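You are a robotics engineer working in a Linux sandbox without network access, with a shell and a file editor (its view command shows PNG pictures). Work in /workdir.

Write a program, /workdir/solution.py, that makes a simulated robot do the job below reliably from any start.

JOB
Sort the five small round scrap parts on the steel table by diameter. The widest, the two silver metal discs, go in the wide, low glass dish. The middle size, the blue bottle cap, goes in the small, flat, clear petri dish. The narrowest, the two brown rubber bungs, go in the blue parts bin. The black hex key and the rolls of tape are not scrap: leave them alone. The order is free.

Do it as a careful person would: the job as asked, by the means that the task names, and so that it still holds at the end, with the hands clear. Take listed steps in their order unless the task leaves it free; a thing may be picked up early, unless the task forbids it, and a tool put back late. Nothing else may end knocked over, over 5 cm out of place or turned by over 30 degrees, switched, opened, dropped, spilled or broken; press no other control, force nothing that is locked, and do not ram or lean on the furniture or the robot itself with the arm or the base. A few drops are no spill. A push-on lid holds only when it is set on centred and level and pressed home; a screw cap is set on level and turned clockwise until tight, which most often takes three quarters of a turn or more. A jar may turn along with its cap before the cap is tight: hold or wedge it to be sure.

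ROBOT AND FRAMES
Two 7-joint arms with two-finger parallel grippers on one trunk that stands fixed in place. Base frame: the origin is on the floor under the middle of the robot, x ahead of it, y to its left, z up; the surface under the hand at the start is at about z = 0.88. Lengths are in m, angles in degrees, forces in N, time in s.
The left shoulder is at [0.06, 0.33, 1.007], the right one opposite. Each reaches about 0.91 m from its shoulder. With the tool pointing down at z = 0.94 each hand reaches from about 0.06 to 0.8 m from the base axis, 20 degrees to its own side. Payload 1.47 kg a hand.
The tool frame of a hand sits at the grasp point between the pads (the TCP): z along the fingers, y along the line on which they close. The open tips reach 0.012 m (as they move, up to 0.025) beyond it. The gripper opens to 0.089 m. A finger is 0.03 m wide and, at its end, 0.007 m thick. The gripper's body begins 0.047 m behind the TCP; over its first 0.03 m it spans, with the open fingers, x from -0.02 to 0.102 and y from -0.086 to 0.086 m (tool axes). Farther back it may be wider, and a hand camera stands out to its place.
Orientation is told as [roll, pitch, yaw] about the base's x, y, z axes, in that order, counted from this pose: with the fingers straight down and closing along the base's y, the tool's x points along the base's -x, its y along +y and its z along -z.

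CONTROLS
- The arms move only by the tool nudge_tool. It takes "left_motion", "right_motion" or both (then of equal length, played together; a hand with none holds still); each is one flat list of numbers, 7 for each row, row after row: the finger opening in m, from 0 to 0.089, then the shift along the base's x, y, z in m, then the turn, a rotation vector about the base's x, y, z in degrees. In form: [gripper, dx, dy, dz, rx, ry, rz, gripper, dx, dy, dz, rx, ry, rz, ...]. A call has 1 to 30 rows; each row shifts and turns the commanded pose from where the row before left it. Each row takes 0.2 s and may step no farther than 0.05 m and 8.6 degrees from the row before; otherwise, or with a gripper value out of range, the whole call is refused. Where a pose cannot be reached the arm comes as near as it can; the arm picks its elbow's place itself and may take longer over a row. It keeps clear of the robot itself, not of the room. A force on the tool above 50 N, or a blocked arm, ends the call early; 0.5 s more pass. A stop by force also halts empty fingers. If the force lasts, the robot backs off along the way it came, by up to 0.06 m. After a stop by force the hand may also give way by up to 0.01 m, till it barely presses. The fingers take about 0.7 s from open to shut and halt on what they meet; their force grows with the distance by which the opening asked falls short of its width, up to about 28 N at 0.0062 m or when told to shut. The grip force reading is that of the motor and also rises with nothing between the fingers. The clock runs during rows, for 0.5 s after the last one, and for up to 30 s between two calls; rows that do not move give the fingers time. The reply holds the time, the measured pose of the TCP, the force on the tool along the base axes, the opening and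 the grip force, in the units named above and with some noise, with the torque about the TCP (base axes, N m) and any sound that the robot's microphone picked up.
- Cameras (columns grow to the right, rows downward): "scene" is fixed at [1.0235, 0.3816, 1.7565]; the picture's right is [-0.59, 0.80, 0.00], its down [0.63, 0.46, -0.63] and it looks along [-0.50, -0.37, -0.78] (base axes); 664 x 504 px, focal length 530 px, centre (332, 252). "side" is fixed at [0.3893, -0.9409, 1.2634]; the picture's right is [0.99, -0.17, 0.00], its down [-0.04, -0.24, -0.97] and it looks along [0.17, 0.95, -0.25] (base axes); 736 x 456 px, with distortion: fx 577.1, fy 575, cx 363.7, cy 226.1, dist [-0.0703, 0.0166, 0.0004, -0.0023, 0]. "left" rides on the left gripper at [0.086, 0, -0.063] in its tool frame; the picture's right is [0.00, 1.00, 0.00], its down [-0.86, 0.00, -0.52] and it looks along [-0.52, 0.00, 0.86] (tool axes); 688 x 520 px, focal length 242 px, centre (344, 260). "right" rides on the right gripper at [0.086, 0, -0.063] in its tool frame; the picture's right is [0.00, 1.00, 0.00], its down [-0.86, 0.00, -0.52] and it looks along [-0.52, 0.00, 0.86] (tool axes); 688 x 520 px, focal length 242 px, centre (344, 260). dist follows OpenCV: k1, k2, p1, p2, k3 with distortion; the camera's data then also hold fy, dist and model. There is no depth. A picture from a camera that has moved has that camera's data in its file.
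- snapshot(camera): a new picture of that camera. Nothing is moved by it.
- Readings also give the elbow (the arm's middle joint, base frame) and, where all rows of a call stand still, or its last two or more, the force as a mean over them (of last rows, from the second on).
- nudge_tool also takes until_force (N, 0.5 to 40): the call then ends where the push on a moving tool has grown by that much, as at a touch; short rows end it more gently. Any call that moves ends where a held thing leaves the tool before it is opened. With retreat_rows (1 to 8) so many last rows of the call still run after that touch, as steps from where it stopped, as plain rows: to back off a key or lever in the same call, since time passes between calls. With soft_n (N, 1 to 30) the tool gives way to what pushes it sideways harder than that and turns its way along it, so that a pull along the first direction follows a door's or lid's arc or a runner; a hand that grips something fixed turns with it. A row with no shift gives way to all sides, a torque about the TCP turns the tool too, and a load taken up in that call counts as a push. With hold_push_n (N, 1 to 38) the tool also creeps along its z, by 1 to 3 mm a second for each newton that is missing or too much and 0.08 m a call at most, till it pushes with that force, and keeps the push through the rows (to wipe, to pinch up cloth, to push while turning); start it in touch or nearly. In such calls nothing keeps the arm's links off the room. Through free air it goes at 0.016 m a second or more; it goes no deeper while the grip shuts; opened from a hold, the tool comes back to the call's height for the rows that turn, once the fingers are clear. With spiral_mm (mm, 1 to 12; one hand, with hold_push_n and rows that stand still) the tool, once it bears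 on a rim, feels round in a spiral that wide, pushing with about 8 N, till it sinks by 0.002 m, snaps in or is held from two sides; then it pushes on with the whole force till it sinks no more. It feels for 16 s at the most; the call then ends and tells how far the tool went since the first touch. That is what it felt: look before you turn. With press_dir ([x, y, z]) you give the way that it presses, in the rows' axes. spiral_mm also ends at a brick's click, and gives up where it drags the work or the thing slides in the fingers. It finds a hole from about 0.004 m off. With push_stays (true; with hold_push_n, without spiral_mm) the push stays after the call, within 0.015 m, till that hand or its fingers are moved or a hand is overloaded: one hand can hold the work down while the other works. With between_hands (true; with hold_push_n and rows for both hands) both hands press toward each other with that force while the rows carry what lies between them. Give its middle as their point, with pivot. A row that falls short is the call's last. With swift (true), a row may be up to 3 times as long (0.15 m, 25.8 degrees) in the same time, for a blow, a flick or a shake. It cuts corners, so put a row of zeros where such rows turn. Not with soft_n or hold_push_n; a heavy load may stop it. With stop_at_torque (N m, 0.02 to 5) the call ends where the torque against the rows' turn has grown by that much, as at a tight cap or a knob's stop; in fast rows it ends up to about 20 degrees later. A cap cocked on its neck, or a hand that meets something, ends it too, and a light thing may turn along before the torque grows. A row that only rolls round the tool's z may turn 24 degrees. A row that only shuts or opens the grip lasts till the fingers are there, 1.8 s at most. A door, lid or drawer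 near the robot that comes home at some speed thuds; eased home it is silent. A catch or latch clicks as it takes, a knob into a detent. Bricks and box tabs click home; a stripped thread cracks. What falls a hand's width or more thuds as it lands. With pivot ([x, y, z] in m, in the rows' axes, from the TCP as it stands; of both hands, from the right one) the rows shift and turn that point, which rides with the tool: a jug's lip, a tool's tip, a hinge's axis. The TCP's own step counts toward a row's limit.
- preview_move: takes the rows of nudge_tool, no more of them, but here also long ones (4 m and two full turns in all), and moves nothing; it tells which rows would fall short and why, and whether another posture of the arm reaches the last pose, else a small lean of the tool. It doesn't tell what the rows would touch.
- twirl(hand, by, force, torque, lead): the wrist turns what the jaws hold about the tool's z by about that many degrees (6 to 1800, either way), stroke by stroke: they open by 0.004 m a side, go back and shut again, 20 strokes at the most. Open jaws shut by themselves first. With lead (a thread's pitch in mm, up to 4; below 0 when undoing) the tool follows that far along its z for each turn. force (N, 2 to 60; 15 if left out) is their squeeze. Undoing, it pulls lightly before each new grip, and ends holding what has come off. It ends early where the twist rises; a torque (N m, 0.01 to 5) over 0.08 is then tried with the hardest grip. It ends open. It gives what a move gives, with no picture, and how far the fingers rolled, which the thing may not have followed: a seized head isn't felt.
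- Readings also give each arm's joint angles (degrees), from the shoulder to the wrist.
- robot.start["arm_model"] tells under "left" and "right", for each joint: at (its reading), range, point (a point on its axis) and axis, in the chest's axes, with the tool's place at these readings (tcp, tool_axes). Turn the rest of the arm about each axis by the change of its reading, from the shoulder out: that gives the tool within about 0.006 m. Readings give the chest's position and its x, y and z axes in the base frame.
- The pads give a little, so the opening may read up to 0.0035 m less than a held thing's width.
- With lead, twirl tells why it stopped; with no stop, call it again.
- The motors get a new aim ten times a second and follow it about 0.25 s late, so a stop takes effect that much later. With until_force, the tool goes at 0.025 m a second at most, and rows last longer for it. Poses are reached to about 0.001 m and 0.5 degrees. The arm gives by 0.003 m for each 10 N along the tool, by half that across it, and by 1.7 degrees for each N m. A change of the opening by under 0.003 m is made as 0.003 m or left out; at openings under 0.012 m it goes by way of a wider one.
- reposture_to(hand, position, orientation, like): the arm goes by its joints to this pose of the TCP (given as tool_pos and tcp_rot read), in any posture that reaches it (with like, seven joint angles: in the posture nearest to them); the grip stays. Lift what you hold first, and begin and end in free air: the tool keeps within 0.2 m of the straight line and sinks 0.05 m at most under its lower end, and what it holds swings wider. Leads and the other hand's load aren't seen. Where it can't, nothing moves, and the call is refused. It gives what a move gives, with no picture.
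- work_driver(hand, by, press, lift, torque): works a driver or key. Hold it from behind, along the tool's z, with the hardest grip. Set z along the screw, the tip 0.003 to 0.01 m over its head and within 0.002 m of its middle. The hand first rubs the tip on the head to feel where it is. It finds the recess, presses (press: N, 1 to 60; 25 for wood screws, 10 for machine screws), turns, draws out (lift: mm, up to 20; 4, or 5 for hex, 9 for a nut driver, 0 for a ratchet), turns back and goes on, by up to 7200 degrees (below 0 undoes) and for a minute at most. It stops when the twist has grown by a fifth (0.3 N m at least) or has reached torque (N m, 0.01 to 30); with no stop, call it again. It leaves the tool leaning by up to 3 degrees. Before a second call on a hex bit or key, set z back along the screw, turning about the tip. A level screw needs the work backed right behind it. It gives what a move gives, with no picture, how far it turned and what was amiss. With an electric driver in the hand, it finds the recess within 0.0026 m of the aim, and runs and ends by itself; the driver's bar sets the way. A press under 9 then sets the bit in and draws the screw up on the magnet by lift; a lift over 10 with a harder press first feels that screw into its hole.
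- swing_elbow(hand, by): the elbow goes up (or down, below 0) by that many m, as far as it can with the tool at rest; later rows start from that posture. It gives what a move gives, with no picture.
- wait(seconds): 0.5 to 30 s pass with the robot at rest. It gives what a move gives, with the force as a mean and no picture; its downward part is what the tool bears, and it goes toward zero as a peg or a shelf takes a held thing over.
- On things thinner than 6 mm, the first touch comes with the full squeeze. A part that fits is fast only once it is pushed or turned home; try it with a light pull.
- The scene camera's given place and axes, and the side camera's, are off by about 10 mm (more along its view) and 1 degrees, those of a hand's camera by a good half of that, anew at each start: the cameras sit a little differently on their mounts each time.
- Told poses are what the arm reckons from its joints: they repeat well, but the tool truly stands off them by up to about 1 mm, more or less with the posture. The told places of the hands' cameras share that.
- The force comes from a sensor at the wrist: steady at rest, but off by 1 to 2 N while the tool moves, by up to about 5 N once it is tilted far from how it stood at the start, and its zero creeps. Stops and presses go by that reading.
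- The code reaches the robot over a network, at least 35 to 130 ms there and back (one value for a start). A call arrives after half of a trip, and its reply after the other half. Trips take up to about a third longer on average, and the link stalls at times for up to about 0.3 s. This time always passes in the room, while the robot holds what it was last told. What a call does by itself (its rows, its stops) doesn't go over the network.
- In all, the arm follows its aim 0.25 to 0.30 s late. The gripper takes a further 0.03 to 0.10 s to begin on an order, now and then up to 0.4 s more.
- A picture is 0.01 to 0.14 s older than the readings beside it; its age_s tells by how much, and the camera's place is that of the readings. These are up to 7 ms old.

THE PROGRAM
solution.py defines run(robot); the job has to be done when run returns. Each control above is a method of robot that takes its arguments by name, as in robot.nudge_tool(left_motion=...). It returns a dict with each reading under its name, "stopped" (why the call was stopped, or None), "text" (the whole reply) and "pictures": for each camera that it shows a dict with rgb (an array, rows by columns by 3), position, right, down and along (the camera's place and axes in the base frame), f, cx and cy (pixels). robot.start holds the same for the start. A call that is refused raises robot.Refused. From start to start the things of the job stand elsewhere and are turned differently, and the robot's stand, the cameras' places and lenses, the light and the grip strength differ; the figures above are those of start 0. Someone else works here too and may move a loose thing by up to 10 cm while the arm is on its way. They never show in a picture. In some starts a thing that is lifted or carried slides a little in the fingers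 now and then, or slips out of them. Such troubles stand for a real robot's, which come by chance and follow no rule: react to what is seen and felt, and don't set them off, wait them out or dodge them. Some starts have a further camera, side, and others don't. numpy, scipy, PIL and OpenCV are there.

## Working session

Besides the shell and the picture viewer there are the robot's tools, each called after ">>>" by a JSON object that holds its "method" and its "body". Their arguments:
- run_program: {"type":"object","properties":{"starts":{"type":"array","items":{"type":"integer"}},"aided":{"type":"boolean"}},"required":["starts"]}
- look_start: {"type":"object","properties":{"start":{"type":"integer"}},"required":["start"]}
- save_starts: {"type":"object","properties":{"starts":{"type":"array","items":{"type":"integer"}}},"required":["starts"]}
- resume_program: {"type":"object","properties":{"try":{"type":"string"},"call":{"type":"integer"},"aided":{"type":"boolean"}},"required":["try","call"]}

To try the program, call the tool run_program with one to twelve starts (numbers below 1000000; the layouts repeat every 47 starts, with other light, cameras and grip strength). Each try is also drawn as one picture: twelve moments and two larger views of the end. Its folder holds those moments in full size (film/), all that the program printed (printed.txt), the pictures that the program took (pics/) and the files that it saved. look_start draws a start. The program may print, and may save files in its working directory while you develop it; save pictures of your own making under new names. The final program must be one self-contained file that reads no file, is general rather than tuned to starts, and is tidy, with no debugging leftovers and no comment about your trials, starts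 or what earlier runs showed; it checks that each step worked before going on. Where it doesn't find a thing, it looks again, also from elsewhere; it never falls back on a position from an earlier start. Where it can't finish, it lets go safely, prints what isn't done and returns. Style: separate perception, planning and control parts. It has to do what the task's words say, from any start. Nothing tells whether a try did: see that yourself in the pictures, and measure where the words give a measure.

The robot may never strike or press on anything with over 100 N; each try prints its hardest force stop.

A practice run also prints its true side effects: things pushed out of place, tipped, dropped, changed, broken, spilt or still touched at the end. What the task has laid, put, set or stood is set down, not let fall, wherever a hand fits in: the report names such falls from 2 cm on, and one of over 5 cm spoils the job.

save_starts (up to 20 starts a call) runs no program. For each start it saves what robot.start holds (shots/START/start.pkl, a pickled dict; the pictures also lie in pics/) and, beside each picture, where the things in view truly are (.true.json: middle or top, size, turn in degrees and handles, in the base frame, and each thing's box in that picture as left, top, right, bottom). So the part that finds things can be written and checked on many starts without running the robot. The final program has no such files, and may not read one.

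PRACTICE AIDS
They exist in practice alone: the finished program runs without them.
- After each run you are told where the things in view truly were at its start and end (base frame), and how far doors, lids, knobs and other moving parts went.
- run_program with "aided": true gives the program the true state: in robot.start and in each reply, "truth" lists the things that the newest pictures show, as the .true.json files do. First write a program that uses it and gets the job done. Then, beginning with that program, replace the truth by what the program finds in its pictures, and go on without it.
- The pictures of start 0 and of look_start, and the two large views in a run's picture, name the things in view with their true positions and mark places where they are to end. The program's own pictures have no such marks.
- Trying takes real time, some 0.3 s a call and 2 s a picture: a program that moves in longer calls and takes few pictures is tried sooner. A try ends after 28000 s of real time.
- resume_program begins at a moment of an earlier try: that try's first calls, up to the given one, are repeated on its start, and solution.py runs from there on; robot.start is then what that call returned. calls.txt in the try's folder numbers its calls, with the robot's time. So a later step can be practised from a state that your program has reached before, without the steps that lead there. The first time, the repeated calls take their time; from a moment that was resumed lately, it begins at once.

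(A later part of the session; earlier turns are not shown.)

```bash
cd /workdir/dev; sed -n 360,710p src/20_planning.py
```

```text
        poses = np.repeat(final[:, None], len(heights), 1)
        poses[..., :2] += way[:, None, :2] * np.maximum(heights - LAST_STRETCH, 0)[:, None]
        poses[..., Z] += heights
        poses[..., ROLL] += wrap(self.arm.bearing(final)[:, None] - self.arm.bearing(poses))
        clearance = self.hand_clearance(poses, spheres, table=False)
        free = (heights + drop[:, None] >= rise - 1e-6) & (clearance > TRAVEL_MARGIN + 0.008)
        level, rows = free.argmax(1), np.arange(len(final))
        on_way = np.arange(len(heights)) <= level[:, None]
        cost = tightness(np.where(on_way, clearance, 1).min(1), TOUCH_MARGIN, TOUCH_COMFORT)
        cost += BLOCKED * (~free.any(1) | (self.arm.stretch(poses[rows, level]) > WRIST_REACH))
        return poses[rows, level], cost + 2 * heights[level]

    def with_postures(self, goals, spheres):
        """Those goals that the whole arm can take, each with its best posture, cheapest first."""
        if not goals:
            return []
        swivels = np.radians([0, -25, 25, -55, 55, -90, 90, -125, 125])
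        many = [goal for goal in goals for _ in swivels]
        postures = self.arm.postures(np.array([goal.final for goal in many]), np.tile(swivels, len(goals)))
        cost, postures = self.approach_cost(postures, many, spheres, backward=True)
        cost = cost.reshape(len(goals), -1) + 0.3 * swivels ** 2
        postures = postures.reshape(len(goals), -1, 7)
        goals = [replace(goal, cost=goal.cost + c.min(), posture=q[c.argmin()], entry_cost=c.min())
                 for goal, c, q in zip(goals, cost, postures)]
        return sorted((goal for goal in goals if goal.cost < BLOCKED), key=lambda goal: goal.cost)

    def grasps(self, part, pitches=PITCHES):
        """Goals for taking a part; the fingers close level and stay off its support."""
        width, tip_height, grip_height = GRIPS[part.kind]
        middle = part.centre
        if part.tilt:
            width, tip_height = 2 * radius_of(part.kind), 0.005
            if part.kind == "disc":
                middle = middle - 0.007 * part.axis
            grip_height = max(middle[Z] - part.floor, 0.015)
        lying = 0 < part.tilt < np.pi
        bearing = self.arm.bearing(middle)

        def realise(settings):
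            roll, pitch = settings[:, 0], settings[:, 1] * (np.abs(settings[:, 1]) > 4 * DEG)
            sine, cosine = np.sin(np.abs(pitch)) + 1e-9, np.cos(pitch)
            # The part's axis is to halve the pad's level chord at the height of the grip.
            rise = min(grip_height - tip_height, 0.009)
            chord = (-rise * sine / cosine + np.minimum(rise * cosine / sine, 2 * FINGER_HALF_WIDTH / cosine
                                                        - rise * sine / cosine)) / 2
            ahead = np.where(pitch < 0, -1, 1) * (FINGER_HALF_WIDTH * cosine - tip_reach(width) * sine - chord)
            final = np.zeros((len(settings), 6))
            final[:, :2] = middle[:2] + ahead[:, None] * np.stack([np.cos(bearing + roll), np.sin(bearing + roll)], 1)
            final[:, Z] = part.floor + tip_height + tip_reach(width) * cosine + FINGER_HALF_WIDTH * sine
            final[:, ROLL], final[:, PITCH] = roll + wrap(bearing - self.arm.bearing(final)), pitch
            cost = 2.5 * pitch ** 2 + 0.5 * np.abs(pitch) + self.table_cost(final, spheres, part.floor)
            if lying:
                cost += np.minimum(80 * np.sin(bearing + roll - part.yaw) ** 2, 12)
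            return final, cost, np.zeros(len(settings))

        goals = []
        for extra, penalty in ((0.026, 0.0), (0.016, 1.0)):
            if not goals or goals[0].cost > 2.5:
                gap = min(width + extra, OPEN)
                spheres = hand_spheres(gap)
                low, high = (-MAX_ROLL, pitches[0], 0), (MAX_ROLL, pitches[1], 1)
                found = self.search(realise, low, high, gap, spheres, 0.07, 1500)
                goals = sorted(goals + [replace(g, cost=g.cost + penalty) for g in found], key=lambda g: g.cost)
        return goals

    def table_cost(self, poses, spheres, floor):
        """Cost of the hand coming near the floor under it; the fingertips may come nearest."""
        heights = poses[:, Z, None] + self.arm.rotation(poses)[:, 2] @ spheres[:, :3].T - spheres[:, 3] - floor
        tips = spheres[:, 3] < 0.007
        return (tightness(heights[:, ~tips].min(1), 0.005, TOUCH_COMFORT)
                + tightness(heights[:, tips].min(1), 0.002, 0.004))

    def load(self, part, goal):
        """How a part will sit in the fingers after this grasp."""
        rotation = self.arm.rotation(goal.final)
        width = 2 * radius_of(part.kind) if part.tilt else GRIPS[part.kind][0]
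        return Load(part.kind, (part.centre - goal.final[:3]) @ rotation, part.axis @ rotation, width, goal.final[PITCH])

    def places(self, load, middle, half, floor, rise, spot_cost, tilt_limit, max_drop=0.0):
        """Goals for setting a load down within `half` of `middle`, on a floor at that height."""
        gap = load.width + RELEASE[load.kind]
        hand = hand_spheres(gap)
        spheres = np.vstack([hand, load.spheres()])

        def realise(settings):
            x, y, drop, roll, pitch, lean = settings[:, :6].T
            drop = np.maximum(drop, 0)
            final = np.stack([x, y, np.zeros_like(x), roll, pitch, lean], 1)
            rotation, bearing = self.arm.rotation(final), self.arm.bearing(final)
            final[:, Z] = floor + drop + depth_below_centre(load.kind, rotation[:, 2] @ load.axis)
            final[:, :3] -= rotation @ load.centre
            final[:, ROLL] += wrap(bearing - self.arm.bearing(final))
            tilt = np.hypot(pitch - load.pitch, lean)
            cost = spot_cost(settings[:, :2]) + 2 * (drop > 0) + 250 * drop + self.table_cost(final, hand, floor)
            return final, cost + 0.5 * tilt + 2 * (tilt / tilt_limit) ** 2 + 0.5 * pitch ** 2, drop

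        lean = tilt_limit * 0.7 if tilt_limit > 30 * DEG else 0.0
        low = (*(middle - half), -max_drop / 2, -MAX_ROLL, max(load.pitch - tilt_limit, -55 * DEG), -lean, 0)
        high = (*(middle + half), max_drop, MAX_ROLL, min(load.pitch + tilt_limit, 68 * DEG), lean, 1)
        if max_drop:
            return self.search(realise, low, high, gap, spheres, rise, 12000, (0.14, 0.1, 0.07, 0.05, 0.03, 0.02, 0.01))
        return self.search(realise, low, high, gap, spheres, rise, 3000)

    def places_in(self, load, container):
        """Goals for setting a load down in a container, away from its walls. The first disc leaves room beside it."""
        radius, across = radius_of(load.kind), rotation_z(self.arm.bearing(container.xy))[:2, Y]
        first_disc = container.kind == "dish" and not container.contents(self.obstacles.things)

        def spot_cost(xy):
            crowding = first_disc * ramp(np.abs((xy - container.xy) @ across), radius + 0.007, 0.0)
            return tightness(container.inset(xy) - radius, 0.006, 0.018) + 12 * crowding

        half = 0.0 if container.kind == "petri" else radius_of(container.kind) - radius - 0.01
        return self.places(load, container.xy, half, TABLE + FLOOR,
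                           max(height_of(container.kind) + 0.02, 0.07), spot_cost, SET_TILT[load.kind],
                           0.09 if container.kind == "bin" else 0.0)

    def spots(self, load, area, spot_cost):
        """Goals for setting a load down on free table among the points of `area`."""
        hull = Delaunay(area, qhull_options="QJ")

        def total_cost(xy):
            probes = np.column_stack([xy, np.full(len(xy), TABLE + 0.005), np.full(len(xy), radius_of(load.kind))])
            covered = [thing.inset(xy) > -0.01 for thing in self.obstacles.things if thing.kind in WALL]
            return (tightness(self.obstacles.clearance(probes[:, None], table=False), 0.015, 0.07) + spot_cost(xy)
                    + BLOCKED * np.any([hull.find_simplex(xy) < 0, *covered], axis=0))

        low, high = area.min(0), area.max(0)
        return self.places(load, (low + high) / 2, (high - low) / 2, TABLE, 0.07, total_cost,
                           min(SET_TILT[load.kind], 6 * DEG))

    def standing_goals(self, poses, costs, spheres):
        """Goals for staying at one of these poses in free air."""
        costs = costs + tightness(self.hand_clearance(poses, spheres), 0.03, 0.06)
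        costs += tightness(WRIST_REACH - self.arm.stretch(poses), 0, 0.03)
        order = np.argsort(costs + np.minimum(self.link_cost(self.arm.postures(poses, np.zeros(len(poses)))), 5))
        goals = [Goal(poses[i], poses[i], OPEN, costs[i]) for i in order[:16] if costs[i] < BLOCKED]
        return self.with_postures(goals, spheres)

    def rests(self, toward, spheres):
        """Goals for waiting high up, best on the arm's own side, with the camera on the table."""
        bearing = self.arm.mirror * np.clip(self.arm.mirror * self.arm.bearing(toward), -5 * DEG, 100 * DEG)
        options = np.array(list(itertools.product((0.39, 0.33, 0.45), (0, -0.3, 0.3, -0.6, 0.6), (0.47, 0.53, 0.41),
                                                  np.radians([50, 35, 20]), (1.0, 0.4))))
        reach, turn, height, pitch, facing = options.T
        roll = facing * np.clip(wrap(self.arm.bearing(toward) - bearing - turn), -0.7, 0.7)
        poses = np.column_stack([self.arm.shoulder[X] + reach * np.cos(bearing + turn),
                                 self.arm.shoulder[Y] + reach * np.sin(bearing + turn), TABLE + height,
                                 roll, pitch, np.zeros(len(roll))])
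        return self.standing_goals(poses, np.abs(options - options[0]) @ [5, 2, 6, 1.5, 0.3], spheres)

    def views(self, xy, spheres):
        """Goals for looking closely at a place on the table, as steeply as the arm can."""
        options = itertools.product((0.17, 0.24, 0.32), np.radians([0, -60, 60, -130, 130]), np.radians([10, 30, 50]))
        distance, roll, pitch = np.array(list(options)).T
        poses = np.column_stack([np.tile([*xy, TABLE], (len(roll), 1)), roll, pitch, np.zeros(len(roll))])
        bearing = self.arm.bearing(poses)
        poses[:, :3] -= distance[:, None] * self.arm.rotation(poses)[..., 2]
        poses[:, ROLL] += wrap(bearing - self.arm.bearing(poses))
        return self.standing_goals(poses, 4 * distance + 2 * pitch + 0.2 * np.abs(roll - self.pose[ROLL]), spheres)

    # ---- sliding the bin, where it stands too far off for a hand to get down into it

    def slide_cost(self, box, xy, yaw, margin=0.001):
        """Cost of the things in the way of sliding the bin to each of these places."""
        corners = np.array([(-1, -1), (1, -1), (1, 1), (-1, 1), (-1, -1)]) * BIN_HALF
        outline = np.array([sphere for a, b in zip(corners, corners[1:])
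                            for sphere in chain((*a, 0.004), (*b, 0.004), 0.0, 0.02)[1:]])
        shares = np.linspace(0, 1, 9)
        places = box.xy + (xy - box.xy)[:, None] * shares[:, None]
        places = np.concatenate([places, np.full((*places.shape[:2], 1), TABLE)], -1)
        turns = rotation_z((box.yaw + np.outer(wrap(yaw - box.yaw), shares)).ravel()).reshape(len(xy), -1, 3, 3)
        others = self.obstacles.without(box, *box.contents(self.obstacles.things))
        clearance = others.clearance(carry_spheres(outline, places, turns)[..., None, :], table=False)
        clearance[clearance >= clearance[:, :1] - 0.001] = 1.0
        return tightness(clearance.min((1, 2)), margin, 0.035)

    def bin_places(self, box, settings, cost, margin, spacing):
        """The best few of the (x, y, yaw) settings to which the bin has a free way."""
        keep = np.concatenate([np.argsort(cost)[:1000], np.argsort(cost)[1000:9000:8]])
        settings, cost = settings[keep], cost[keep] + self.slide_cost(box, settings[keep, :2], settings[keep, 2], margin)
        order = self.varied(np.argsort(cost), np.column_stack([settings * [1, 1, 0.12], cost]), spacing, 6)
        return [replace(box, xy=settings[i, :2], yaw=settings[i, 2]) for i in order if cost[i] < BLOCKED]

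    def bin_places_in_reach(self, box, shoulders):
        """Places from which an arm can get down into the bin, the nearest and best first."""
        changes = self.random.uniform(-1, 1, (30000, 3)) * (0.17, 0.17, 50 * DEG)
        settings = changes + [*box.xy, box.yaw]
        offset = settings[:, None, :2] - shoulders[:, :2]
        crosswise = np.cos(np.arctan2(offset[..., Y], offset[..., X]) - settings[:, 2:]) ** 2
        too_far = (np.linalg.norm(offset, axis=-1) + 0.1 * crosswise).min(1) - 0.79
        cost = 70 * np.maximum(too_far, 0) + 10 * np.linalg.norm(changes[:, :2], axis=1) + np.abs(changes[:, 2])
        return self.bin_places(box, settings, cost, 0.012, 0.03)

    def bin_places_near(self, box, xy, yaw):
        """Places for the bin at or next to the given one."""
        changes = self.random.normal(size=(1000, 3)) * (0.008, 0.008, 3 * DEG)
        changes[0] = 0
        return self.bin_places(box, changes + [*xy, yaw], 300 * np.linalg.norm(changes * [1, 1, 0.12], axis=1), 0.001, 0.008)

    def slid(self, poses, box, target, share=1.0):
        """Where poses that ride with the bin are after a share of its slide to the target."""
        turn = share * wrap(target.yaw - box.yaw)
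        moved = poses.copy()
        moved[..., :2] = box.xy + share * (target.xy - box.xy) + (poses[..., :2] - box.xy) @ rotation_z(turn)[:2, :2].T
        moved[..., ROLL] += turn + wrap(self.arm.bearing(poses) - self.arm.bearing(moved))
        return moved

    def slide_path(self, goal, box, target):
        return np.array([self.slid(goal.final, box, target, share) for share in np.linspace(0, 1, 7)])

    def bin_holds(self, box, target):
        """Goals for pinching the bin's rim so that it can be slid to the target and let go there."""
        spheres = hand_spheres(BIN_HOLD_GAP)

        def realise(settings):
            choice, along, pitch = settings[:, :3].T
            choice = np.minimum(choice.astype(int), 2 * len(BIN_HOLDS) - 1)
            x, y, direction, half = BIN_HOLDS[choice // 2].T
            local = np.stack([x + along * half * np.cos(direction), y + along * half * np.sin(direction)], 1)
            direction = direction + box.yaw + np.pi * (choice % 2)
            final = np.zeros((len(settings), 6))
            final[:, :2] = box.xy + local @ rotation_z(box.yaw)[:2, :2].T
            final[:, Z], final[:, PITCH] = TABLE + BIN_HEIGHT - 0.022, pitch
            final[:, ROLL] = wrap(direction - self.arm.bearing(final))
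            final[:, :3] -= tip_reach(0.005) * self.arm.rotation(final)[..., 2]
            final[:, ROLL] = wrap(direction - self.arm.bearing(final))
            end = self.slid(final, box, target)
            cost = pitch ** 2 + 0.5 * along ** 2 + 0.5 * (choice >= 4)
            cost += tightness(WRIST_REACH - self.arm.stretch(end), 0.005, 0.03)
            cost += BLOCKED * (np.maximum(np.abs(final[:, ROLL]), np.abs(end[:, ROLL])) > MAX_ROLL)
            return final, cost, np.zeros(len(settings))

        goals = self.search(realise, (0, -1, -50 * DEG, 0.75), (2 * len(BIN_HOLDS), 1, 70 * DEG, 1),
                            BIN_HOLD_GAP, spheres, 0.05, 3000)
        if not goals:
            return []
        paths = np.array([resample(np.vstack([goal.approach(), self.slide_path(goal, box, target),
                                              self.slid(goal.approach()[::-1], box, target)]), 30) for goal in goals])
        postures, failed = self.arm.follow(np.array([goal.posture for goal in goals]), paths)
        others = Planner(self.arm, self.obstacles.without(box), self.pose, self.posture)
        clear = (others.link_cost(postures).max(1) < 6) & (others.hand_clearance(paths, spheres).min(1) > LINK_MARGIN)
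        return [goal for goal, fits in zip(goals, clear & ~failed.any(1)) if fits]

    # ---- routes

    def candidate_paths(self, hover, detours):
        """Paths from the present pose: straight, and over the top at several heights, or by random detours."""
        paths = [np.array([self.pose, hover])]
        low, top = sorted((self.pose[Z], hover[Z]))
        for level in (top, top + 0.04, top + 0.09, top + 0.16, (low + top) / 2, low + 0.06):
            ends = [self.arm.pulled_in(np.array([*pose[:2], level, *pose[3:]])) if level > pose[Z] else pose
                    for pose in (self.pose, hover)]
            paths.append(np.array([self.pose, *ends, hover]))
        if abs(hover[ROLL] - self.pose[ROLL]) > 50 * DEG:   # rolled with the fingers down, the wrist stays over the tool
            ends = [self.pose + share * (hover - self.pose) for share in (0.25, 0.75)]
            ends = [np.array([*end[:2], top, pose[ROLL], 0, 0]) for end, pose in zip(ends, (self.pose, hover))]
            paths.append(np.array([self.pose, *map(self.arm.pulled_in, ends), hover]))
        if not detours:
            return paths
        detoured = []
        for index in self.random.integers(1, len(paths), detours):
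            path = paths[index]
            via = path[1] + self.random.uniform(0.1, 0.9) * (path[2] - path[1])
            via += self.random.normal(size=6) * (0.12, 0.12, 0.05, 0.2, 0.15, 0)
            detoured.append(np.insert(path, 2, self.arm.pulled_in(via), axis=0))
        return detoured

    def route(self, goals, spheres, entry_cost=None):
        """The best route to one of the goals, or None.

        `spheres` is the hand as it travels; `entry_cost` judges the way on from the hover, like approach_cost.
        """
        entry_cost = entry_cost or partial(self.approach_cost, spheres=spheres)
        best = None
        for first, detours in ((0, 0), (0, 25), (3, 0), (6, 0), (3, 25), (9, 0), (0, 80)):
            options = [(goal, path) for goal in goals[first:first + 3]
                       for path in self.candidate_paths(goal.hover, detours)]
            route = options and self.best_route(options, spheres, entry_cost)
            if route and (not best or route.cost < best.cost):
                best = route
            if best and (detours or first or best.cost < goals[0].cost + 2.5):
                break
        return best

    def best_route(self, options, spheres, entry_cost):
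        """The cheapest of the (goal, path) options, with a swing of the elbow on the way if that helps."""
        shares = np.linspace(0, 1, 40)
        paths = np.array([resample(corners, len(shares)) for _, corners in options])
        lengths = np.array([path_progress(corners)[-1] for _, corners in options])
        leaving = np.outer(lengths, shares) < 0.15

        def along(clearance, margin, comfort, now, leaving):
            """Cost at each sample. A tight spot in which the arm already stands may be left."""
            excused = leaving & (clearance > now - 0.003)
            return tightness(np.where(excused, np.maximum(clearance, margin + 0.002), clearance), margin, comfort)

        hand = self.hand_clearance(paths, spheres)
        base = along(hand, TRAVEL_MARGIN, TRAVEL_COMFORT, hand[0, 0], leaving).max(1) + 1.5 * lengths
        base += [goal.cost - goal.entry_cost + 0.05 * len(corners) for goal, corners in options]
        index = np.argsort(base)[:20]
        index = index[base[index] < BLOCKED]
        if not len(index):
            return None
        links_now = self.link_checks(self.posture[None])[0][0]

        def arm_costs(index, postures, poses):
            """The postures along poses, the arm's cost at each, and the cost of the last one at the goal."""
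            postures, failed = self.arm.follow(postures, poses)
            clearance, trespass = self.link_checks(postures)
            cost = along(clearance, LINK_MARGIN, LINK_COMFORT, links_now, leaving[index]) + trespass
            goals = [options[i][0] for i in index]
            planned = np.array([goal.posture for goal in goals])
            strain = 10 * np.sum((self.arm.elbow(postures[:, -1]) - self.arm.elbow(planned)) ** 2, axis=1)
            entry = entry_cost(postures[:, -1], goals)[0]
            return postures, cost + BLOCKED * (failed & ~leaving[index]), entry + strain

        postures, way_cost, end_cost = arm_costs(index, np.tile(self.posture, (len(index), 1)), paths[index])
        total = base[index] + way_cost.max(1) + end_cost
        route = Route(options[index[total.argmin()]][0], total.min(), options[index[total.argmin()]][1])
        so_far = np.maximum.accumulate(way_cost, axis=1)
        stops = [(k, sample) for k in range(len(index)) for sample in (0, 8, 16, 24, 32, 39)
                 if hand[index[k], sample] > SWING_MARGIN and so_far[k, sample] < BLOCKED][:12]
        if stops and (way_cost.max(1) + end_cost)[total.argmin()] > options[0][0].entry_cost + 1.2:
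            k, sample = np.repeat(np.array(stops), 2, axis=0).T
            swings, failed = self.arm.swings(postures[k, sample], paths[index[k], sample], np.tile([-1, 1], len(stops)))
            swing_cost = self.link_cost(swings, min(2 * LINK_MARGIN, links_now))
            swing_cost = np.maximum.accumulate(swing_cost + BLOCKED * failed, axis=1)
            row, step = np.nonzero((swing_cost < BLOCKED) & (np.arange(swings.shape[1]) % 2 == 1))
            k, sample = k[row], sample[row]
            if len(row):
                rest = paths[index[k][:, None], np.maximum(np.arange(len(shares)), sample[:, None])]
                _, way_cost, end_cost = arm_costs(index[k], swings[row, step], rest)
                way_cost = np.max([way_cost.max(1), so_far[k, sample], swing_cost[row, step]], axis=0)
                total = base[index[k]] + way_cost + end_cost + 0.6 + 0.03 * step
                best = total.argmin()
                if total[best] < route.cost:
                    (goal, corners), pose = options[index[k[best]]], rest[best, 0]
                    passed = path_progress(corners) < lengths[index[k[best]]] * shares[sample[best]]
                    route = Route(goal, total[best], np.vstack([corners[passed], pose]),
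                                  swings[row[best], :step[best] + 1], np.vstack([pose, corners[~passed]]))
        return route if route.cost < BLOCKED else None
```

```bash
cd /workdir/dev; sed -n 1,330p src/10_perception.py
```

```text
# ======================================================================================
# Perception
# ======================================================================================

COLOUR = {"bung": "orange", "cap": "blue", "bin": "blue"}
# The circles of each round thing that show as edges, and how many samples each one gets.
EDGE_RINGS = {
    "bung": ((0.0196, 0.001, 24), (0.0143, 0.031, 20)),
    "cap": ((0.0238, 0.001, 24), (0.0233, 0.026, 24)),
    "disc": ((0.0277, 0.002, 28), (0.0238, 0.0075, 16), (0.0117, 0.0205, 8)),
    "petri": ((0.0434, 0.013, 40), (0.0434, 0.001, 7)),
    "dish": ((0.0975, 0.0084, 40), (0.0994, 0.085, 40)),
}
SHAPE_ERROR = {"bung": 0.0005, "cap": 0.0005, "disc": 0.0007, "petri": 0.0008, "dish": 0.0015, "bin": 0.0015}
PASS = {"bung": 0.50, "cap": 0.52, "disc": 0.48, "petri": 0.40, "dish": 0.38, "bin": 0.54}   # a match that says nothing
WORKSPACE = np.array([[0.0, -1.0], [1.2, 1.0]])
# How far a camera may be off its told place and aim, along and about its own axes.
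HAND_CAMERA_ERROR = np.array([0.004, 0.004, 0.007, 0.35 * DEG, 0.35 * DEG, 0.35 * DEG])


def ramp(value, low, high):
    return np.clip((value - low) / (high - low), 0, 1)


def sample(image, pixels):
    """The image at pixels, given as their columns and their rows; zero outside of it."""
    columns, rows = (np.asarray(p, np.float32).reshape(-1, p.shape[-1]) for p in pixels)
    values = [cv2.remap(image, columns[i:i + 30000], rows[i:i + 30000], cv2.INTER_LINEAR)
              for i in range(0, len(rows), 30000)]
    return np.concatenate(values).reshape(pixels[0].shape + image.shape[2:])


@dataclass(eq=False)
class Camera:
    """Where a picture was taken from. The rows of `axes` are its right, down and along."""
    name: str
    eye: np.ndarray
    axes: np.ndarray
    matrix: np.ndarray
    distortion: np.ndarray
    correction: np.ndarray = field(default_factory=lambda: np.zeros(6))

    @classmethod
    def of(cls, name, picture):
        matrix = np.array([[picture["f"], 0, picture["cx"] - 0.5],
                           [0, picture.get("fy", picture["f"]), picture["cy"] - 0.5], [0, 0, 1]])
        axes = Rotation.from_matrix([picture["right"], picture["down"], picture["along"]]).as_matrix()
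        return cls(name, np.array(picture["position"]), axes, matrix, np.array(picture.get("dist", np.zeros(5))))

    def corrected(self, correction):
        """The camera with this small shift and turn, in its own frame, from its told place."""
        change = correction - self.correction
        return replace(self, eye=self.eye + change[:3] @ self.axes, correction=correction,
                       axes=Rotation.from_rotvec(change[3:]).as_matrix() @ self.axes)

    def project(self, points, offsets=None):
        """The columns and rows of points, or of all the offsets from each point."""
        local = (self.axes @ (points - self.eye).T).astype(np.float32)
        if offsets is not None:
            local = local[..., None] + (self.axes @ offsets.T).astype(np.float32)[:, None]
        x, y = local[:2] / np.maximum(local[2], 1e-3)
        if self.distortion.any():
            k1, k2, p1, p2, k3 = self.distortion.tolist()
            square = np.minimum(x * x + y * y, 1.5)
            scale = 1 + square * (k1 + square * (k2 + square * k3)) + 2 * p1 * y + 2 * p2 * x
            x, y = x * scale + p2 * square, y * scale + p1 * square
        (fx, _, cx), (_, fy, cy), _ = self.matrix.tolist()
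        return fx * x + cx, fy * y + cy

    def rays(self, pixels):
        """Unit directions through pixels."""
        flat = cv2.undistortPoints(np.stack(pixels, -1).reshape(-1, 1, 2), self.matrix, self.distortion)[:, 0]
        rays = np.column_stack([flat, np.ones(len(flat))]) @ self.axes
        return (rays / np.linalg.norm(rays, axis=1, keepdims=True)).reshape(pixels[0].shape + (3,))

    def on_level(self, rays, level):
        """Where rays meet a level plane; those that don't end far away."""
        return self.eye[:2] + rays[..., :2] * ((level - self.eye[2]) / np.minimum(rays[..., 2:], -1e-3))

    def pixel_size(self, point):
        return np.linalg.norm(point - self.eye) / self.matrix[0, 0]


def edge_field(image):
    """Each pixel's edge as a vector at twice the angle of its normal, about 1 long where it is clear."""
    image = cv2.GaussianBlur(image, (0, 0), 0.6)
    gx, gy = (cv2.Scharr(image, cv2.CV_32F, *order, scale=1 / 32) for order in ((1, 0), (0, 1)))
    channels = np.ones((1, 3), np.float32)
    xx, yy, xy = (cv2.GaussianBlur(cv2.transform(product, channels), (0, 0), 0.8)
                  for product in (gx * gx, gy * gy, gx * gy))
    energy = xx + yy
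    grain = np.exp(cv2.GaussianBlur(np.log(energy + 0.1), (0, 0), 8))
    scale = np.sqrt(energy * cv2.GaussianBlur(energy, (0, 0), 2.5)) + 1.5 * grain
    return np.dstack([(xx - yy) / scale, 2 * xy / scale])


def bin_edges():
    """The bin's edges in its own frame, as short strokes."""
    (w, l), h, post = BIN_HALF - 0.001, BIN_HEIGHT, BIN_HALF[0] - BIN_POST
    half = [((w, -l, h), (w, l, h)), ((w, l, h), (0, l, h)), ((w, -l, 0), (w, l, 0)), ((w, l, 0), (0, l, 0)),
            ((w, -l, 0), (0, -l, 0)), ((w, l, 0), (w, l, h)), ((w, -l, 0), (w, -l, h)),
            ((post, -l, BIN_LIP), (0, -l, BIN_LIP)), ((post, -l, BIN_LIP), (post, -l, h))]
    lines = [np.linspace(a, b, int(np.linalg.norm(np.subtract(a, b)) / 0.016) + 2) for a, b in half]
    strokes = np.concatenate([np.stack([line[:-1], line[1:]], 1) for line in lines])
    return np.concatenate([strokes, strokes * [-1, 1, 1]])


def outline(thing, eye=None):
    """A thing's edges as short strokes from its centre; of solid parts only those that face the eye."""
    if thing.kind == "bin":
        return (bin_edges() - BIN_HEIGHT / 2 * UP) @ rotation_z(thing.yaw).T
    frame = Rotation.from_euler("ZY", [thing.yaw, thing.tilt]).as_matrix()
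    middle, strokes = height_of(thing.kind) / 2, []
    for radius, height, count in EDGE_RINGS[thing.kind]:
        angles = 2 * np.pi * np.arange(count)[:, None] / count + [-0.04, 0.04]
        strokes.append(np.stack([radius * np.cos(angles), radius * np.sin(angles),
                                 np.full(angles.shape, height - middle)], -1))
    if thing.kind in COLOUR and eye is not None:
        (foot, _), (top, height) = RINGS[thing.kind]
        x, y, z = (eye - thing.centre) @ frame
        girth = foot + (top - foot) * (z + middle) / height
        strokes = [ring[(end * z > middle) | (ring[:, 0, :2] @ (x, y) > girth * np.hypot(*ring[0, 0, :2]))]
                   for ring, end in zip(strokes, (-1, 1))]
        if np.hypot(x, y) > abs(girth):
            for angle in np.arctan2(y, x) + np.arccos(girth / np.hypot(x, y)) * np.array([-1, 1]):
                way = np.array([np.cos(angle), np.sin(angle), 0])
                line = np.linspace(foot * way - middle * UP, top * way + middle * UP, 6)
                strokes.append(np.stack([line[:-1], line[1:]], 1))
    return np.concatenate(strokes) @ frame.T


@dataclass(eq=False)
class Sighting:
    """A thing as it fits one picture: how well it matches, and the share of it that shows."""
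    camera: Camera
    thing: Thing
    match: float = 0.0
    share: float = 1.0
    shaded: bool = False   # then a poor match says next to nothing

    @property
    def closeness(self):
        return ramp(self.camera.pixel_size(self.thing.centre), 0.002, 0.001) * (self.camera.name in SIDES)

    @property
    def weight(self):
        """How much the sighting tells: most when the thing is seen whole, from above and from near by."""
        ray = self.camera.eye - self.thing.centre
        steepness = ramp(ray[2] / np.linalg.norm(ray), 0.1, 0.6)
        wholeness = ramp(self.share, 0.25, 0.65 if self.thing.kind in WALL else 0.85)
        return wholeness * steepness * (1 + 1.5 * self.closeness)

    @property
    def evidence(self):
        """What speaks for the thing's being there (below zero: against)."""
        excess = self.match - PASS[self.thing.kind] + 0.05 * self.closeness
        return self.weight * (max(excess + 0.1, -0.03) if self.shaded else max(excess, -0.3))

    @property
    def error(self):
        return (0.4 * self.camera.pixel_size(self.thing.centre) + SHAPE_ERROR[self.thing.kind]) / max(self.share, 0.1)

    def equations(self):
        """A, B and c, such that A @ correction + B @ xy - c is the sighting's miss in standard deviations."""
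        local = self.camera.axes @ (self.thing.centre - self.camera.eye)
        across = np.linalg.svd(local[None])[2][1:] / self.error
        by_camera, by_place = np.hstack([-across, np.cross(local, across)]), across @ self.camera.axes[:, :2]
        return by_camera, by_place, by_camera @ self.camera.correction + by_place @ self.thing.xy


def white_of(rgb):
    """The camera's colour cast, given that most of the room is grey."""
    pixels = rgb.reshape(-1, 3)[::7].astype(np.float32)
    pixels = pixels[(pixels.mean(1) > 0.5 * pixels.mean()) & (pixels.max(1) < 245)]
    return np.median(pixels / pixels.mean(1, keepdims=True), axis=0)


class View:
    """One picture, made ready for finding things in it."""

    def __init__(self, camera, rgb, white, body):
        self.camera = camera
        self.open = self.beside(body, rgb.shape[:2])
        image = rgb.astype(np.float32) / white
        self.edges = [edge_field(image) * self.open[..., None], edge_field(cv2.pyrDown(image))]
        red, green, blue = channels = cv2.split(cv2.GaussianBlur(image, (0, 0), 0.8))
        self.brightness = np.max(channels, 0) + 25
        bluish, reddish = (blue - np.maximum(red, green)) / self.brightness, (red - np.maximum(blue, green)) / self.brightness
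        self.colours = {"blue": ramp(bluish, 0.06, 0.15)}
        # In the shadow of the bin a bung shows only as a dark, warm patch among the blue.
        shadow = ramp(cv2.blur(self.colours["blue"], (81, 81)), 0.3, 0.5) * ramp(self.brightness, 110, 85)
        self.colours["orange"] = np.maximum(ramp(reddish, 0.10, 0.20), shadow * ramp(reddish, -0.03, 0.04))
        self.chroma = np.ptp(channels, axis=0) / self.brightness
        self.tinted = np.maximum(ramp(self.chroma, 0.18, 0.28), self.colours["blue"])
        self.glare = ramp(cv2.GaussianBlur(rgb.max(2), (0, 0), 0.8).astype(np.float32), 235, 250)

    def pixel_grid(self, step, shape=None):
        rows, columns = (np.arange((step - 1) / 2, size, step) for size in shape or self.open.shape)
        return np.meshgrid(columns, rows)

    def beside(self, body, shape):
        """The mask of the pixels that the robot's own body leaves open."""
        offsets = body[:, :3] - self.camera.eye
        distances = np.linalg.norm(offsets, axis=1)
        sines = (body[:, 3] + 0.002) / distances + 0.015
        ahead = (sines < 0.7) & (offsets @ self.camera.axes[2] > 0)
        cosines = self.camera.rays(self.pixel_grid(4, shape)) @ (offsets / distances[:, None])[ahead].T
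        free = (cosines < np.sqrt(1 - sines[ahead] ** 2)).all(-1)
        return cv2.resize(free.astype(np.float32), shape[::-1])

    def sees(self, points, blockers):
        """Which points are in the picture and hidden neither by the robot nor by the blockers."""
        seen = sample(self.open, self.camera.project(points)) > 0.9
        rays = self.camera.eye - points[seen]
        distances = np.linalg.norm(rays, axis=1, keepdims=True)
        lengths = np.arange(0.012, np.clip(distances.min(initial=1) - 0.03, 0.02, 0.45), 0.0025)
        way = points[seen, None] + (rays / distances)[:, None] * lengths[:, None]
        seen[seen] = ~np.any([blocker.contains(way).any(1) for blocker in blockers], axis=0)
        return seen

    def edge_match(self, centres, strokes, coarse=False):
        """How well the picture's edges run along the strokes, drawn round each of the centres."""
        (x0, y0), (x1, y1) = (self.camera.project(centres, strokes[:, end]) for end in (0, 1))
        scale, dx, dy = 0.25 if coarse else 0.5, x1 - x0, y1 - y0
        edges = sample(self.edges[coarse], (scale * (x0 + x1), scale * (y0 + y1)))
        along = edges[..., 0] * (dy * dy - dx * dx) - 2 * edges[..., 1] * dx * dy
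        return np.mean(along / (dx * dx + dy * dy + 1e-6), 1)

    def colour_match(self, kind, centres, points):
        """How well the colours suit a thing whose outline has these points round each of the centres."""
        def ring(scale):
            return self.camera.project(centres, scale * points)

        def share(image, pixels):
            seen = sample(self.open, pixels)
            return np.sum(sample(image, pixels) * seen, 1) / (np.sum(seen, 1) + 0.03 * seen.shape[1])

        if kind in COLOUR:
            colour, around = self.colours[COLOUR[kind]], ring(2.0)
            washed_out = 0.75 * ramp(share(self.glare, around), 0.3, 0.7) * (kind in HOME)
            inside = np.maximum(ramp(share(colour, ring(0.6)), 0.25, 0.6), washed_out)
            return inside * ramp(share(colour, around), 0.8, 0.45)
        if kind == "disc":
            rim = points[np.linalg.norm(points, axis=1) > 0.0245]
            around = share(self.tinted, self.camera.project(centres, 1.3 * rim)) if len(rim) else 1.0
            return ramp(share(self.tinted, ring(0.6)), 0.9, 0.65) * ramp(around, 0.6, 0.35)
        inner, outer = ring(0.85), ring(1.2)
        match = ramp(np.maximum(share(self.tinted, inner), share(self.tinted, outer)), 0.7, 0.4)
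        if kind == "petri":
            inside, outside = sample(self.brightness, inner), sample(self.brightness, outer)
            match *= ramp(np.mean(ramp(np.abs(inside - outside) / (inside + outside + 1), 0.03, 0.08), 1), 0.75, 0.5)
        return match

    def fit(self, thing, reach, blockers):
        """The thing where it matches best within reach. From near by, a large one may look a little off its size."""
        thing, step, radius = replace(thing), self.camera.pixel_size(thing.centre), radius_of(thing.kind)
        coarse, scale = bool(step < SHAPE_ERROR[thing.kind]), 1.0
        step *= 1 + coarse
        turning = thing.kind == "bin" or 0 < thing.tilt < np.pi
        stages = (max(step, reach / 18), reach, 0.025), (step / 2, 2 * step, 0.012), (step / 6, step / 2, 0.005)
        for step, reach, growth in stages:
            strokes = outline(thing, self.camera.eye)
            seen = self.sees(thing.centre + strokes.mean(1), blockers + [thing] * (thing.kind == "bin"))
            if seen.mean() < 0.2:
                return Sighting(self.camera, thing, 0.0, 0.0)
            steps = step * np.arange(-round(reach / step), round(reach / step) + 1)
            centres = thing.centre + np.stack(np.meshgrid(steps, steps, 0), -1).reshape(-1, 3)
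            turns = steps[np.abs(steps) < 0.011] / radius if turning else [0.0]
            scales = scale + growth * np.array([0, -1, 1]) if coarse and radius > 0.05 else [1.0]
            variants = list(itertools.product(turns, scales))
            matches = np.array([self.edge_match(centres, scale * strokes[seen] @ rotation_z(turn).T, coarse)
                                for turn, scale in variants])
            matches *= 0.05 + 0.95 * self.colour_match(thing.kind, centres, strokes[seen].mean(1))
            variant, shift = np.unravel_index(matches.argmax(), matches.shape)
            turn, scale = variants[variant]
            thing.xy, thing.yaw = centres[shift, :2], thing.yaw + turn
        return Sighting(self.camera, thing, float(matches.max()), seen.mean())

    def scan(self, kind, poses, count):
        """The things of a kind, each in one of the (yaw, tilt) poses, that the picture suggests most."""
        pixels = self.pixel_grid({"bin": 6, "dish": 3}.get(kind, 2))
        xy = self.camera.on_level(self.camera.rays(pixels), TABLE + height_of(kind) / 2)
        from_robot = np.hypot(xy[..., 0], np.maximum(np.abs(xy[..., 1]) - 0.33, 0))
        possible = np.all((xy > WORKSPACE[0]) & (xy < WORKSPACE[1]), -1) & (from_robot > 0.25) & (from_robot < 1.1)
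        if kind in COLOUR:
            possible &= sample(self.colours[COLOUR[kind]], pixels) > 0.3
        xy, found = xy[possible], []
        if not len(xy):
            return found
        scores = np.zeros((len(poses), len(xy)))
        for score, pose in zip(scores, poses):
            thing = Thing(kind, np.zeros(2), *pose)
            centres, strokes = np.insert(xy, 2, thing.centre[2], 1), outline(thing)
            if kind == "bin":
                pixels = self.camera.project(centres, strokes[::3].mean(1))
                score += np.mean((sample(self.colours["blue"], pixels) - 0.4) * sample(self.open, pixels), 1)
            else:
                best = np.argsort(-self.edge_match(centres, strokes[::3]))[:1500]
                score[best] = self.edge_match(centres[best], strokes) - 0.04 * bool(thing.tilt)
                score[best] *= self.colour_match(kind, centres[best], strokes[::2].mean(1))
        best = scores.max(0)
        while len(found) < count and best.max() > 0.1:
            index = best.argmax()
            found.append(Thing(kind, xy[index], *poses[scores[:, index].argmax()]))
            best[np.linalg.norm(xy - xy[index], axis=1) < min(radius_of(kind) + 0.01, 0.05)] = 0
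        return found


class Calibration:
    """The cameras' errors of place and aim, found by making all sightings of each resting thing agree."""

    def __init__(self, names):
        self.slots = {name: slice(6 * i, 6 * i + 6) for i, name in enumerate(names)}
        self.errors = np.concatenate([HAND_CAMERA_ERROR * (1 if name in SIDES else 2) for name in names])
        self.corrections, self.covariance = np.zeros(len(self.errors)), np.diag(self.errors ** 2)
        self.tracks = []   # each holds the sightings of one thing at one place

    def corrected(self, camera):
        return camera.corrected(self.corrections[self.slots[camera.name]])

    def doubt(self, camera, thing):
        """How far off on the table this camera may still see the thing."""
        by_camera, by_place, _ = Sighting(camera, thing).equations()
        shift, slot = np.linalg.pinv(by_place) @ by_camera, self.slots[camera.name]
        return np.sqrt(np.trace(shift @ self.covariance[slot, slot] @ shift.T))

    def adjust(self):
        tracks, size = [track for track in self.tracks if len(track) > 1], len(self.errors)
```

```bash
cd /workdir/dev; sed -n 330,625p src/10_perception.py
```

```text
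        tracks, size = [track for track in self.tracks if len(track) > 1], len(self.errors)
        sightings = [(index, sighting) for index, track in enumerate(tracks) for sighting in track]
        rows, targets = np.zeros((len(sightings), 2, size + 2 * len(tracks))), np.zeros((len(sightings), 2))
        for row, target, (index, sighting) in zip(rows, targets, sightings):
            place = slice(size + 2 * index, size + 2 * index + 2)
            row[:, self.slots[sighting.camera.name]], row[:, place], target[:] = sighting.equations()
        prior = np.diag(np.concatenate([self.errors ** -2, np.full(2 * len(tracks), 1e-6)]))
        weights = np.ones(len(sightings))
        for scale in (8, 4, 3, 2, 1.5, 1.5, 1.5):
            weighted = (rows * weights[:, None, None]).reshape(-1, len(prior)).T
            covariance = np.linalg.inv(prior + weighted @ rows.reshape(-1, len(prior)))
            solution = covariance @ weighted @ targets.ravel()
            weights = 1 / (1 + np.sum((rows @ solution - targets) ** 2, axis=1) / scale ** 2)
        self.corrections, self.covariance = solution[:size], covariance[:size, :size]

    def locate(self, sightings, earlier, error):
        """The place that suits the sightings best, and an earlier estimate with that error."""
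        rows, targets = [], []
        for sighting in sightings:
            by_camera, by_place, target = sighting.equations()
            rows.append(by_place)
            targets.append(target - by_camera @ self.corrections[self.slots[sighting.camera.name]])
        rows, targets = np.array([*rows, np.eye(2) / error]), np.array([*targets, earlier / error])
        weights = np.ones((len(rows), 1))
        for _ in range(4):
            xy = np.linalg.lstsq((rows * weights[..., None]).reshape(-1, 2), (targets * weights).ravel(), rcond=None)[0]
            weights = (1 + np.sum((rows @ xy - targets) ** 2, axis=1, keepdims=True) / 9) ** -0.5
        return xy


class Clutter:
    """Everything on the table that is not part of the job, as heights over a grid.

    A cell of space counts as filled where it looks colourful from nearly all sides. A cell of the
    table counts as covered by something flat where it looks dark from nearly all sides.
    """
    CELL, LEVELS, HEADROOM = 0.008, 62, 0.12

    def __init__(self):
        self.origin = np.array([*WORKSPACE[0], TABLE])
        self.cells = np.stack(np.meshgrid(*(np.arange(*span, self.CELL) for span in WORKSPACE.T), indexing="ij"), -1)
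        self.levels = np.arange(0.008, 0.36, 0.012)
        self.votes = {}   # for each standpoint of a camera
        self.heights = np.zeros(self.cells.shape[:2], np.float32)
        self.distances = np.ones((2, 2, 2), np.float32)

    def vote(self, view, things):
        """For each cell of space, and last of the table: 1 if it looks filled, -1 if it looks free, else 0."""
        known = np.zeros(view.open.shape, np.uint8)
        for thing in things:
            if thing.kind in COLOUR or thing.kind in HOME:
                pixels = np.stack(view.camera.project(thing.centre + outline(thing).mean(1)), 1)
                cv2.fillConvexPoly(known, cv2.convexHull(np.clip(pixels, -2000, 2000).round().astype(np.int32)), 1)
        usable = (view.open > 0.9) & (cv2.dilate(known, np.ones((7, 7))) == 0)
        size = 2 * int(0.012 / view.camera.pixel_size(things[0].centre)) + 3
        closed = cv2.morphologyEx(view.brightness, cv2.MORPH_CLOSE, np.ones((size, size)))
        dark = cv2.dilate((view.brightness < 0.84 * closed).astype(np.float32), np.ones((size // 2 | 1,) * 2))
        chroma = cv2.dilate(np.maximum(view.chroma, 0.25 * view.colours["blue"]), np.ones((3, 3)))
        filled = usable * ((chroma > 0.21).astype(np.float32) - (chroma < 0.13))
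        table = np.insert(self.cells.reshape(-1, 2), 2, TABLE, 1)
        space = sample(filled, view.camera.project(table, np.outer(self.levels, UP)))
        flat = sample((usable & (filled < 1)) * (2 * dark - 1), view.camera.project(table, 0.004 * UP[None]))
        return np.hstack([space, flat]).round().astype(np.int8).reshape(*self.cells.shape[:2], -1)

    def update(self, views, things):
        for view in views:
            self.votes[(view.camera.name, *np.round(view.camera.eye / 0.1))] = self.vote(view, things)
        votes = np.array(list(self.votes.values()))
        ayes, noes = np.sum(votes > 0, 0), np.sum(votes < 0, 0)
        filled = (ayes >= 3 + 2 * noes) | ((ayes >= 2) & (noes == 0) & (len(votes) < 5))
        labels = ndimage.label(ndimage.binary_opening(filled[..., :-1], np.ones((2, 2, 1))))[0]
        heights = np.max(((labels > 0) & (np.bincount(labels.ravel()) > 40)[labels]) * (self.levels + 0.008), axis=2)
        heights = np.maximum(heights, ndimage.grey_closing((heights + self.HEADROOM) * (heights > 0.15), 15))
        flat = (ayes >= 2 + noes)[..., -1]
        broad = ndimage.binary_opening(ndimage.binary_closing(flat, np.ones((3, 3))), np.ones((5, 5)))
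        self.heights = np.max([heights, 0.024 * broad, 0.006 * flat], axis=0).astype(np.float32)
        for thing in things:
            self.heights[thing.footprint_distance(self.cells) < 0.008] = 0
        free = self.heights[..., None] <= np.arange(self.LEVELS) * self.CELL
        self.distances = (ndimage.distance_transform_edt(free) - 0.5).astype(np.float32) * self.CELL

    def distance(self, points):
        return ndimage.map_coordinates(self.distances, ((points - self.origin) / self.CELL).T, order=1, mode="nearest")

    def contains(self, points):
        cells = np.clip((points[..., :2] - self.origin[:2]) / self.CELL + 0.5, 0, np.subtract(self.heights.shape, 1))
        return points[..., 2] - TABLE < self.heights[cells[..., 0].astype(int), cells[..., 1].astype(int)] - 0.01


@dataclass(eq=False)
class Claim:
    """The idea that a thing is at some place, with what each picture says to it."""
    thing: Thing
    sightings: list
    prior: float

    @property
    def evidence(self):
        return sum(sighting.evidence for sighting in self.sightings)

    @property
    def belief(self):
        return self.prior + self.evidence

    @property
    def doubtful(self):
        weight = sum(sighting.weight for sighting in self.sightings)
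        return weight > 0.3 and self.evidence < 0.15 * weight

    @property
    def support(self):
        return [sighting for sighting in self.sightings if sighting.evidence > 0.04 * sighting.weight > 0.01]

    def clashes(self, other):
        """Whether both would stand in the same place, or rest on the same spot of a picture."""
        if (self.thing.kind in HOME) != (other.thing.kind in HOME):
            return False
        pairs = [(a.thing, b.thing) for a in self.support for b in other.support if a.camera is b.camera]
        limit = 0.6 * (radius_of(self.thing.kind) + radius_of(other.thing.kind))
        return any(np.linalg.norm(a.xy - b.xy) < limit for a, b in pairs + [(self.thing, other.thing)])


def poses_of(kind):
    """The (yaw, tilt) poses in which a thing may rest, as far as they look different."""
    if kind == "bin":
        return [(yaw, 0.0) for yaw in np.arange(0, np.pi, 8 * DEG)]
    return [(yaw, tilt) for tilt in REST_TILTS.get(kind, (0.0,))
            for yaw in (np.arange(0, np.pi if kind == "cap" else 2 * np.pi, 30 * DEG) if 0 < tilt < np.pi else (0.0,))]


class World:
    """What is known of the things on the table."""

    def __init__(self, pictures):
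        self.whites = {name: white_of(picture["rgb"]) for name, picture in pictures.items()}
        self.calibration = Calibration(list(pictures))
        self.clutter = Clutter()
        self.tracks = {}      # each known thing, with its sightings since it last moved
        self.trust = {}       # in each known thing's being where it is
        self.held = []        # the kinds of the parts in the hands
        self.dismissed = []   # things that a close look didn't bear out
        self.lost = []        # things as they were when last seen or felt
        self.visited = []     # places where things have surely been

    @property
    def things(self):
        return list(self.tracks)

    def of_kind(self, kind):
        return [thing for thing in self.tracks if thing.kind == kind]

    def missing(self, kinds):
        return [kind for kind in kinds if len(self.of_kind(kind)) + self.held.count(kind) < COUNT[kind]]

    def at_home(self, part):
        return any(container.inset(part.xy) > 0 for container in self.of_kind(HOME[part.kind]))

    def area(self):
        """Points on the table, spanning the part of it where the job stands."""
        places = np.array(self.visited or [WORKSPACE.mean(0)])
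        return (places[:, None] + 0.02 * np.array([(1, 0), (0, 1), (-1, 0), (0, -1)])).reshape(-1, 2)

    def middle(self):
        return np.append((self.area().min(0) + self.area().max(0)) / 2, TABLE)

    def places_to_search(self, kinds):
        """Where missing things may be: where they were lost, in the containers, and then all round."""
        grid = self.middle()[:2] + 0.22 * np.array(list(itertools.product(range(-2, 3), repeat=2)))
        gaps = cKDTree(self.area()).query(grid)[0]
        places = [thing.xy for thing in self.lost[::-1] if thing.kind in kinds]
        places += [thing.xy for thing in self.things if thing.kind in WALL and set(kinds) & set(HOME)]
        places += [grid[i] for i in np.argsort(gaps) if gaps[i] < 0.3]
        chosen = []
        for xy in places:
            if all(np.linalg.norm(xy - other) > 0.1 for other in chosen):
                chosen.append(xy)
        return chosen

    def expect(self, thing):
        """Takes a thing to be at its place, to be borne out by the next pictures."""
        self.tracks[thing], self.trust[thing] = [], 0.3
        self.calibration.tracks.append(self.tracks[thing])

    def expect_moved(self, box, shift, turn):
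        for part in box.contents(self.things):
            part.xy, part.yaw = box.xy + shift + rotation_z(turn)[:2, :2] @ (part.xy - box.xy), part.yaw + turn
            self.expect(part)
        box.xy, box.yaw = box.xy + shift, box.yaw + turn
        self.expect(box)

    def forget(self, thing):
        self.lost.append(replace(thing))
        self.tracks.pop(thing, None)

    def dismiss(self, thing):
        self.dismissed.append(replace(thing))
        self.forget(thing)

    def observe(self, pictures, body, held):
        """Brings everything up to date with new pictures, and returns the things that they confirm."""
        self.held = held
        views = [View(self.calibration.corrected(Camera.of(name, picture)), picture["rgb"], self.whites[name], body)
                 for name, picture in pictures.items()]
        for _ in range(1 if self.tracks else 2):
            confirmed = self.adopt(self.choose(self.claims(views), len(views) > 1))
            for view in views:
                view.camera = self.calibration.corrected(view.camera)
        if len(views) > 1 and self.tracks:
            self.clutter.update(views, self.things)
        return confirmed

    def sight(self, view, thing, reach):
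        boxes = self.of_kind("bin") if thing.kind != "bin" else []
        sighting = view.fit(thing, reach, [self.clutter] + boxes)
        sighting.shaded = thing in self.tracks and any(box.inset(thing.xy) > 0 for box in boxes)
        return sighting

    def claim(self, views, thing, prior):
        reaches = [min(0.008 + 2 * self.calibration.doubt(view.camera, thing), 0.06) for view in views]
        return Claim(thing, [self.sight(view, thing, reach) for view, reach in zip(views, reaches)], prior)

    def claims(self, views):
        """Checks the known things, and searches the pictures for those that are missing or in doubt."""
        claims = [self.claim(views, thing, self.trust[thing]) for thing in self.things]
        for kind in COUNT:
            doubted = [claim.thing for claim in claims if claim.thing.kind == kind and claim.doubtful]
            anywhere = len(views) > 1 or self.missing([kind])
            upright_only = kind == "disc" and not (self.tracks and (doubted or self.missing([kind])))
            for view in views if anywhere or doubted else ():
                for thing in view.scan(kind, poses_of(kind)[:1 if upright_only else None], COUNT[kind] + 2):
                    if anywhere or any(np.linalg.norm(thing.xy - other.xy) < 0.17 for other in doubted):
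                        claims += self.new_claims(views, view, thing, claims)
        return claims

    def new_claims(self, views, view, thing, claims):
        """Claims for a thing that one view suggests, unless it fits badly or is claimed already."""
        if thing.kind in HOME and any(box.kind in WALL and box.inset(thing.xy) > 0 for box in self.things):
            thing.floor += FLOOR
        new = []
        for turn in (0.0, np.pi) if thing.kind == "bin" else (0.0,):
            sighting = self.sight(view, replace(thing, yaw=thing.yaw + turn), 0.035 if thing.kind == "bin" else 0.008)
            known = [other for claim in claims for other in claim.sightings if other.camera is view.camera]
            if sighting.evidence > 0 and not any(sighting.thing.resembles(other.thing) for other in known):
                new.append(self.claim(views, sighting.thing, -self.unlikeliness(sighting.thing)))
        return new

    def unlikeliness(self, thing):
        """How much evidence it takes to believe in a thing at a new place."""
        refuted = sum(other.kind == thing.kind and np.linalg.norm(other.xy - thing.xy) < 0.02 for other in self.dismissed)
        reversed_bin = thing.kind == "bin" and any(np.cos(box.yaw - thing.yaw) < 0 for box in self.of_kind("bin"))
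        return 0.15 + 0.15 * bool(thing.tilt) + 0.4 * refuted + 0.15 * reversed_bin

    def choose(self, claims, overview):
        """The most credible claims that can hold together. One picture alone drops no thing without a substitute."""
        chosen = []
        for claim in sorted(claims, key=lambda claim: -claim.belief):
            kind = claim.thing.kind
            room = COUNT[kind] - self.held.count(kind) - sum(other.thing.kind == kind for other in chosen)
            credible = claim.belief > 0 or (claim.thing in self.tracks and not overview)
            if credible and room > 0 and not any(claim.clashes(other) for other in chosen):
                chosen.append(claim)
        return chosen

    def adopt(self, claims):
        """Makes the claims the known things, and returns those that are confirmed."""
        gone = [thing for thing in self.things if all(claim.thing is not thing for claim in claims)]
        for thing in gone:
            self.forget(thing)
        for claim in claims:
            if claim.thing not in self.tracks:
                former = min((thing for thing in gone if thing.kind == claim.thing.kind),
                             key=lambda thing: np.linalg.norm(thing.xy - claim.thing.xy), default=None)
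                if former:
                    gone.remove(former)
                    vars(former).update(vars(claim.thing))
                    claim.thing = former
                self.expect(claim.thing)
            self.trust[claim.thing] = np.clip(claim.belief, 0.1, 0.6)
        confirmed = [claim for claim in claims if claim.evidence > 0.08 and claim.support]
        errors = [0.002 if self.tracks[claim.thing] else 0.02 for claim in confirmed]
        for claim in confirmed:
            self.tracks[claim.thing] += claim.support
        self.calibration.adjust()
        for claim, error in zip(confirmed, errors):
            thing = claim.thing
            thing.xy = self.calibration.locate(claim.support, thing.xy, error)
            thing.yaw += np.average([0.0] + [wrap(sighting.thing.yaw - thing.yaw) for sighting in claim.support],
                                    weights=[error ** -2] + [sighting.error ** -2 for sighting in claim.support])
            if claim.evidence > 0.4:
                self.visited.append(thing.xy)
        return [claim.thing for claim in confirmed]
```

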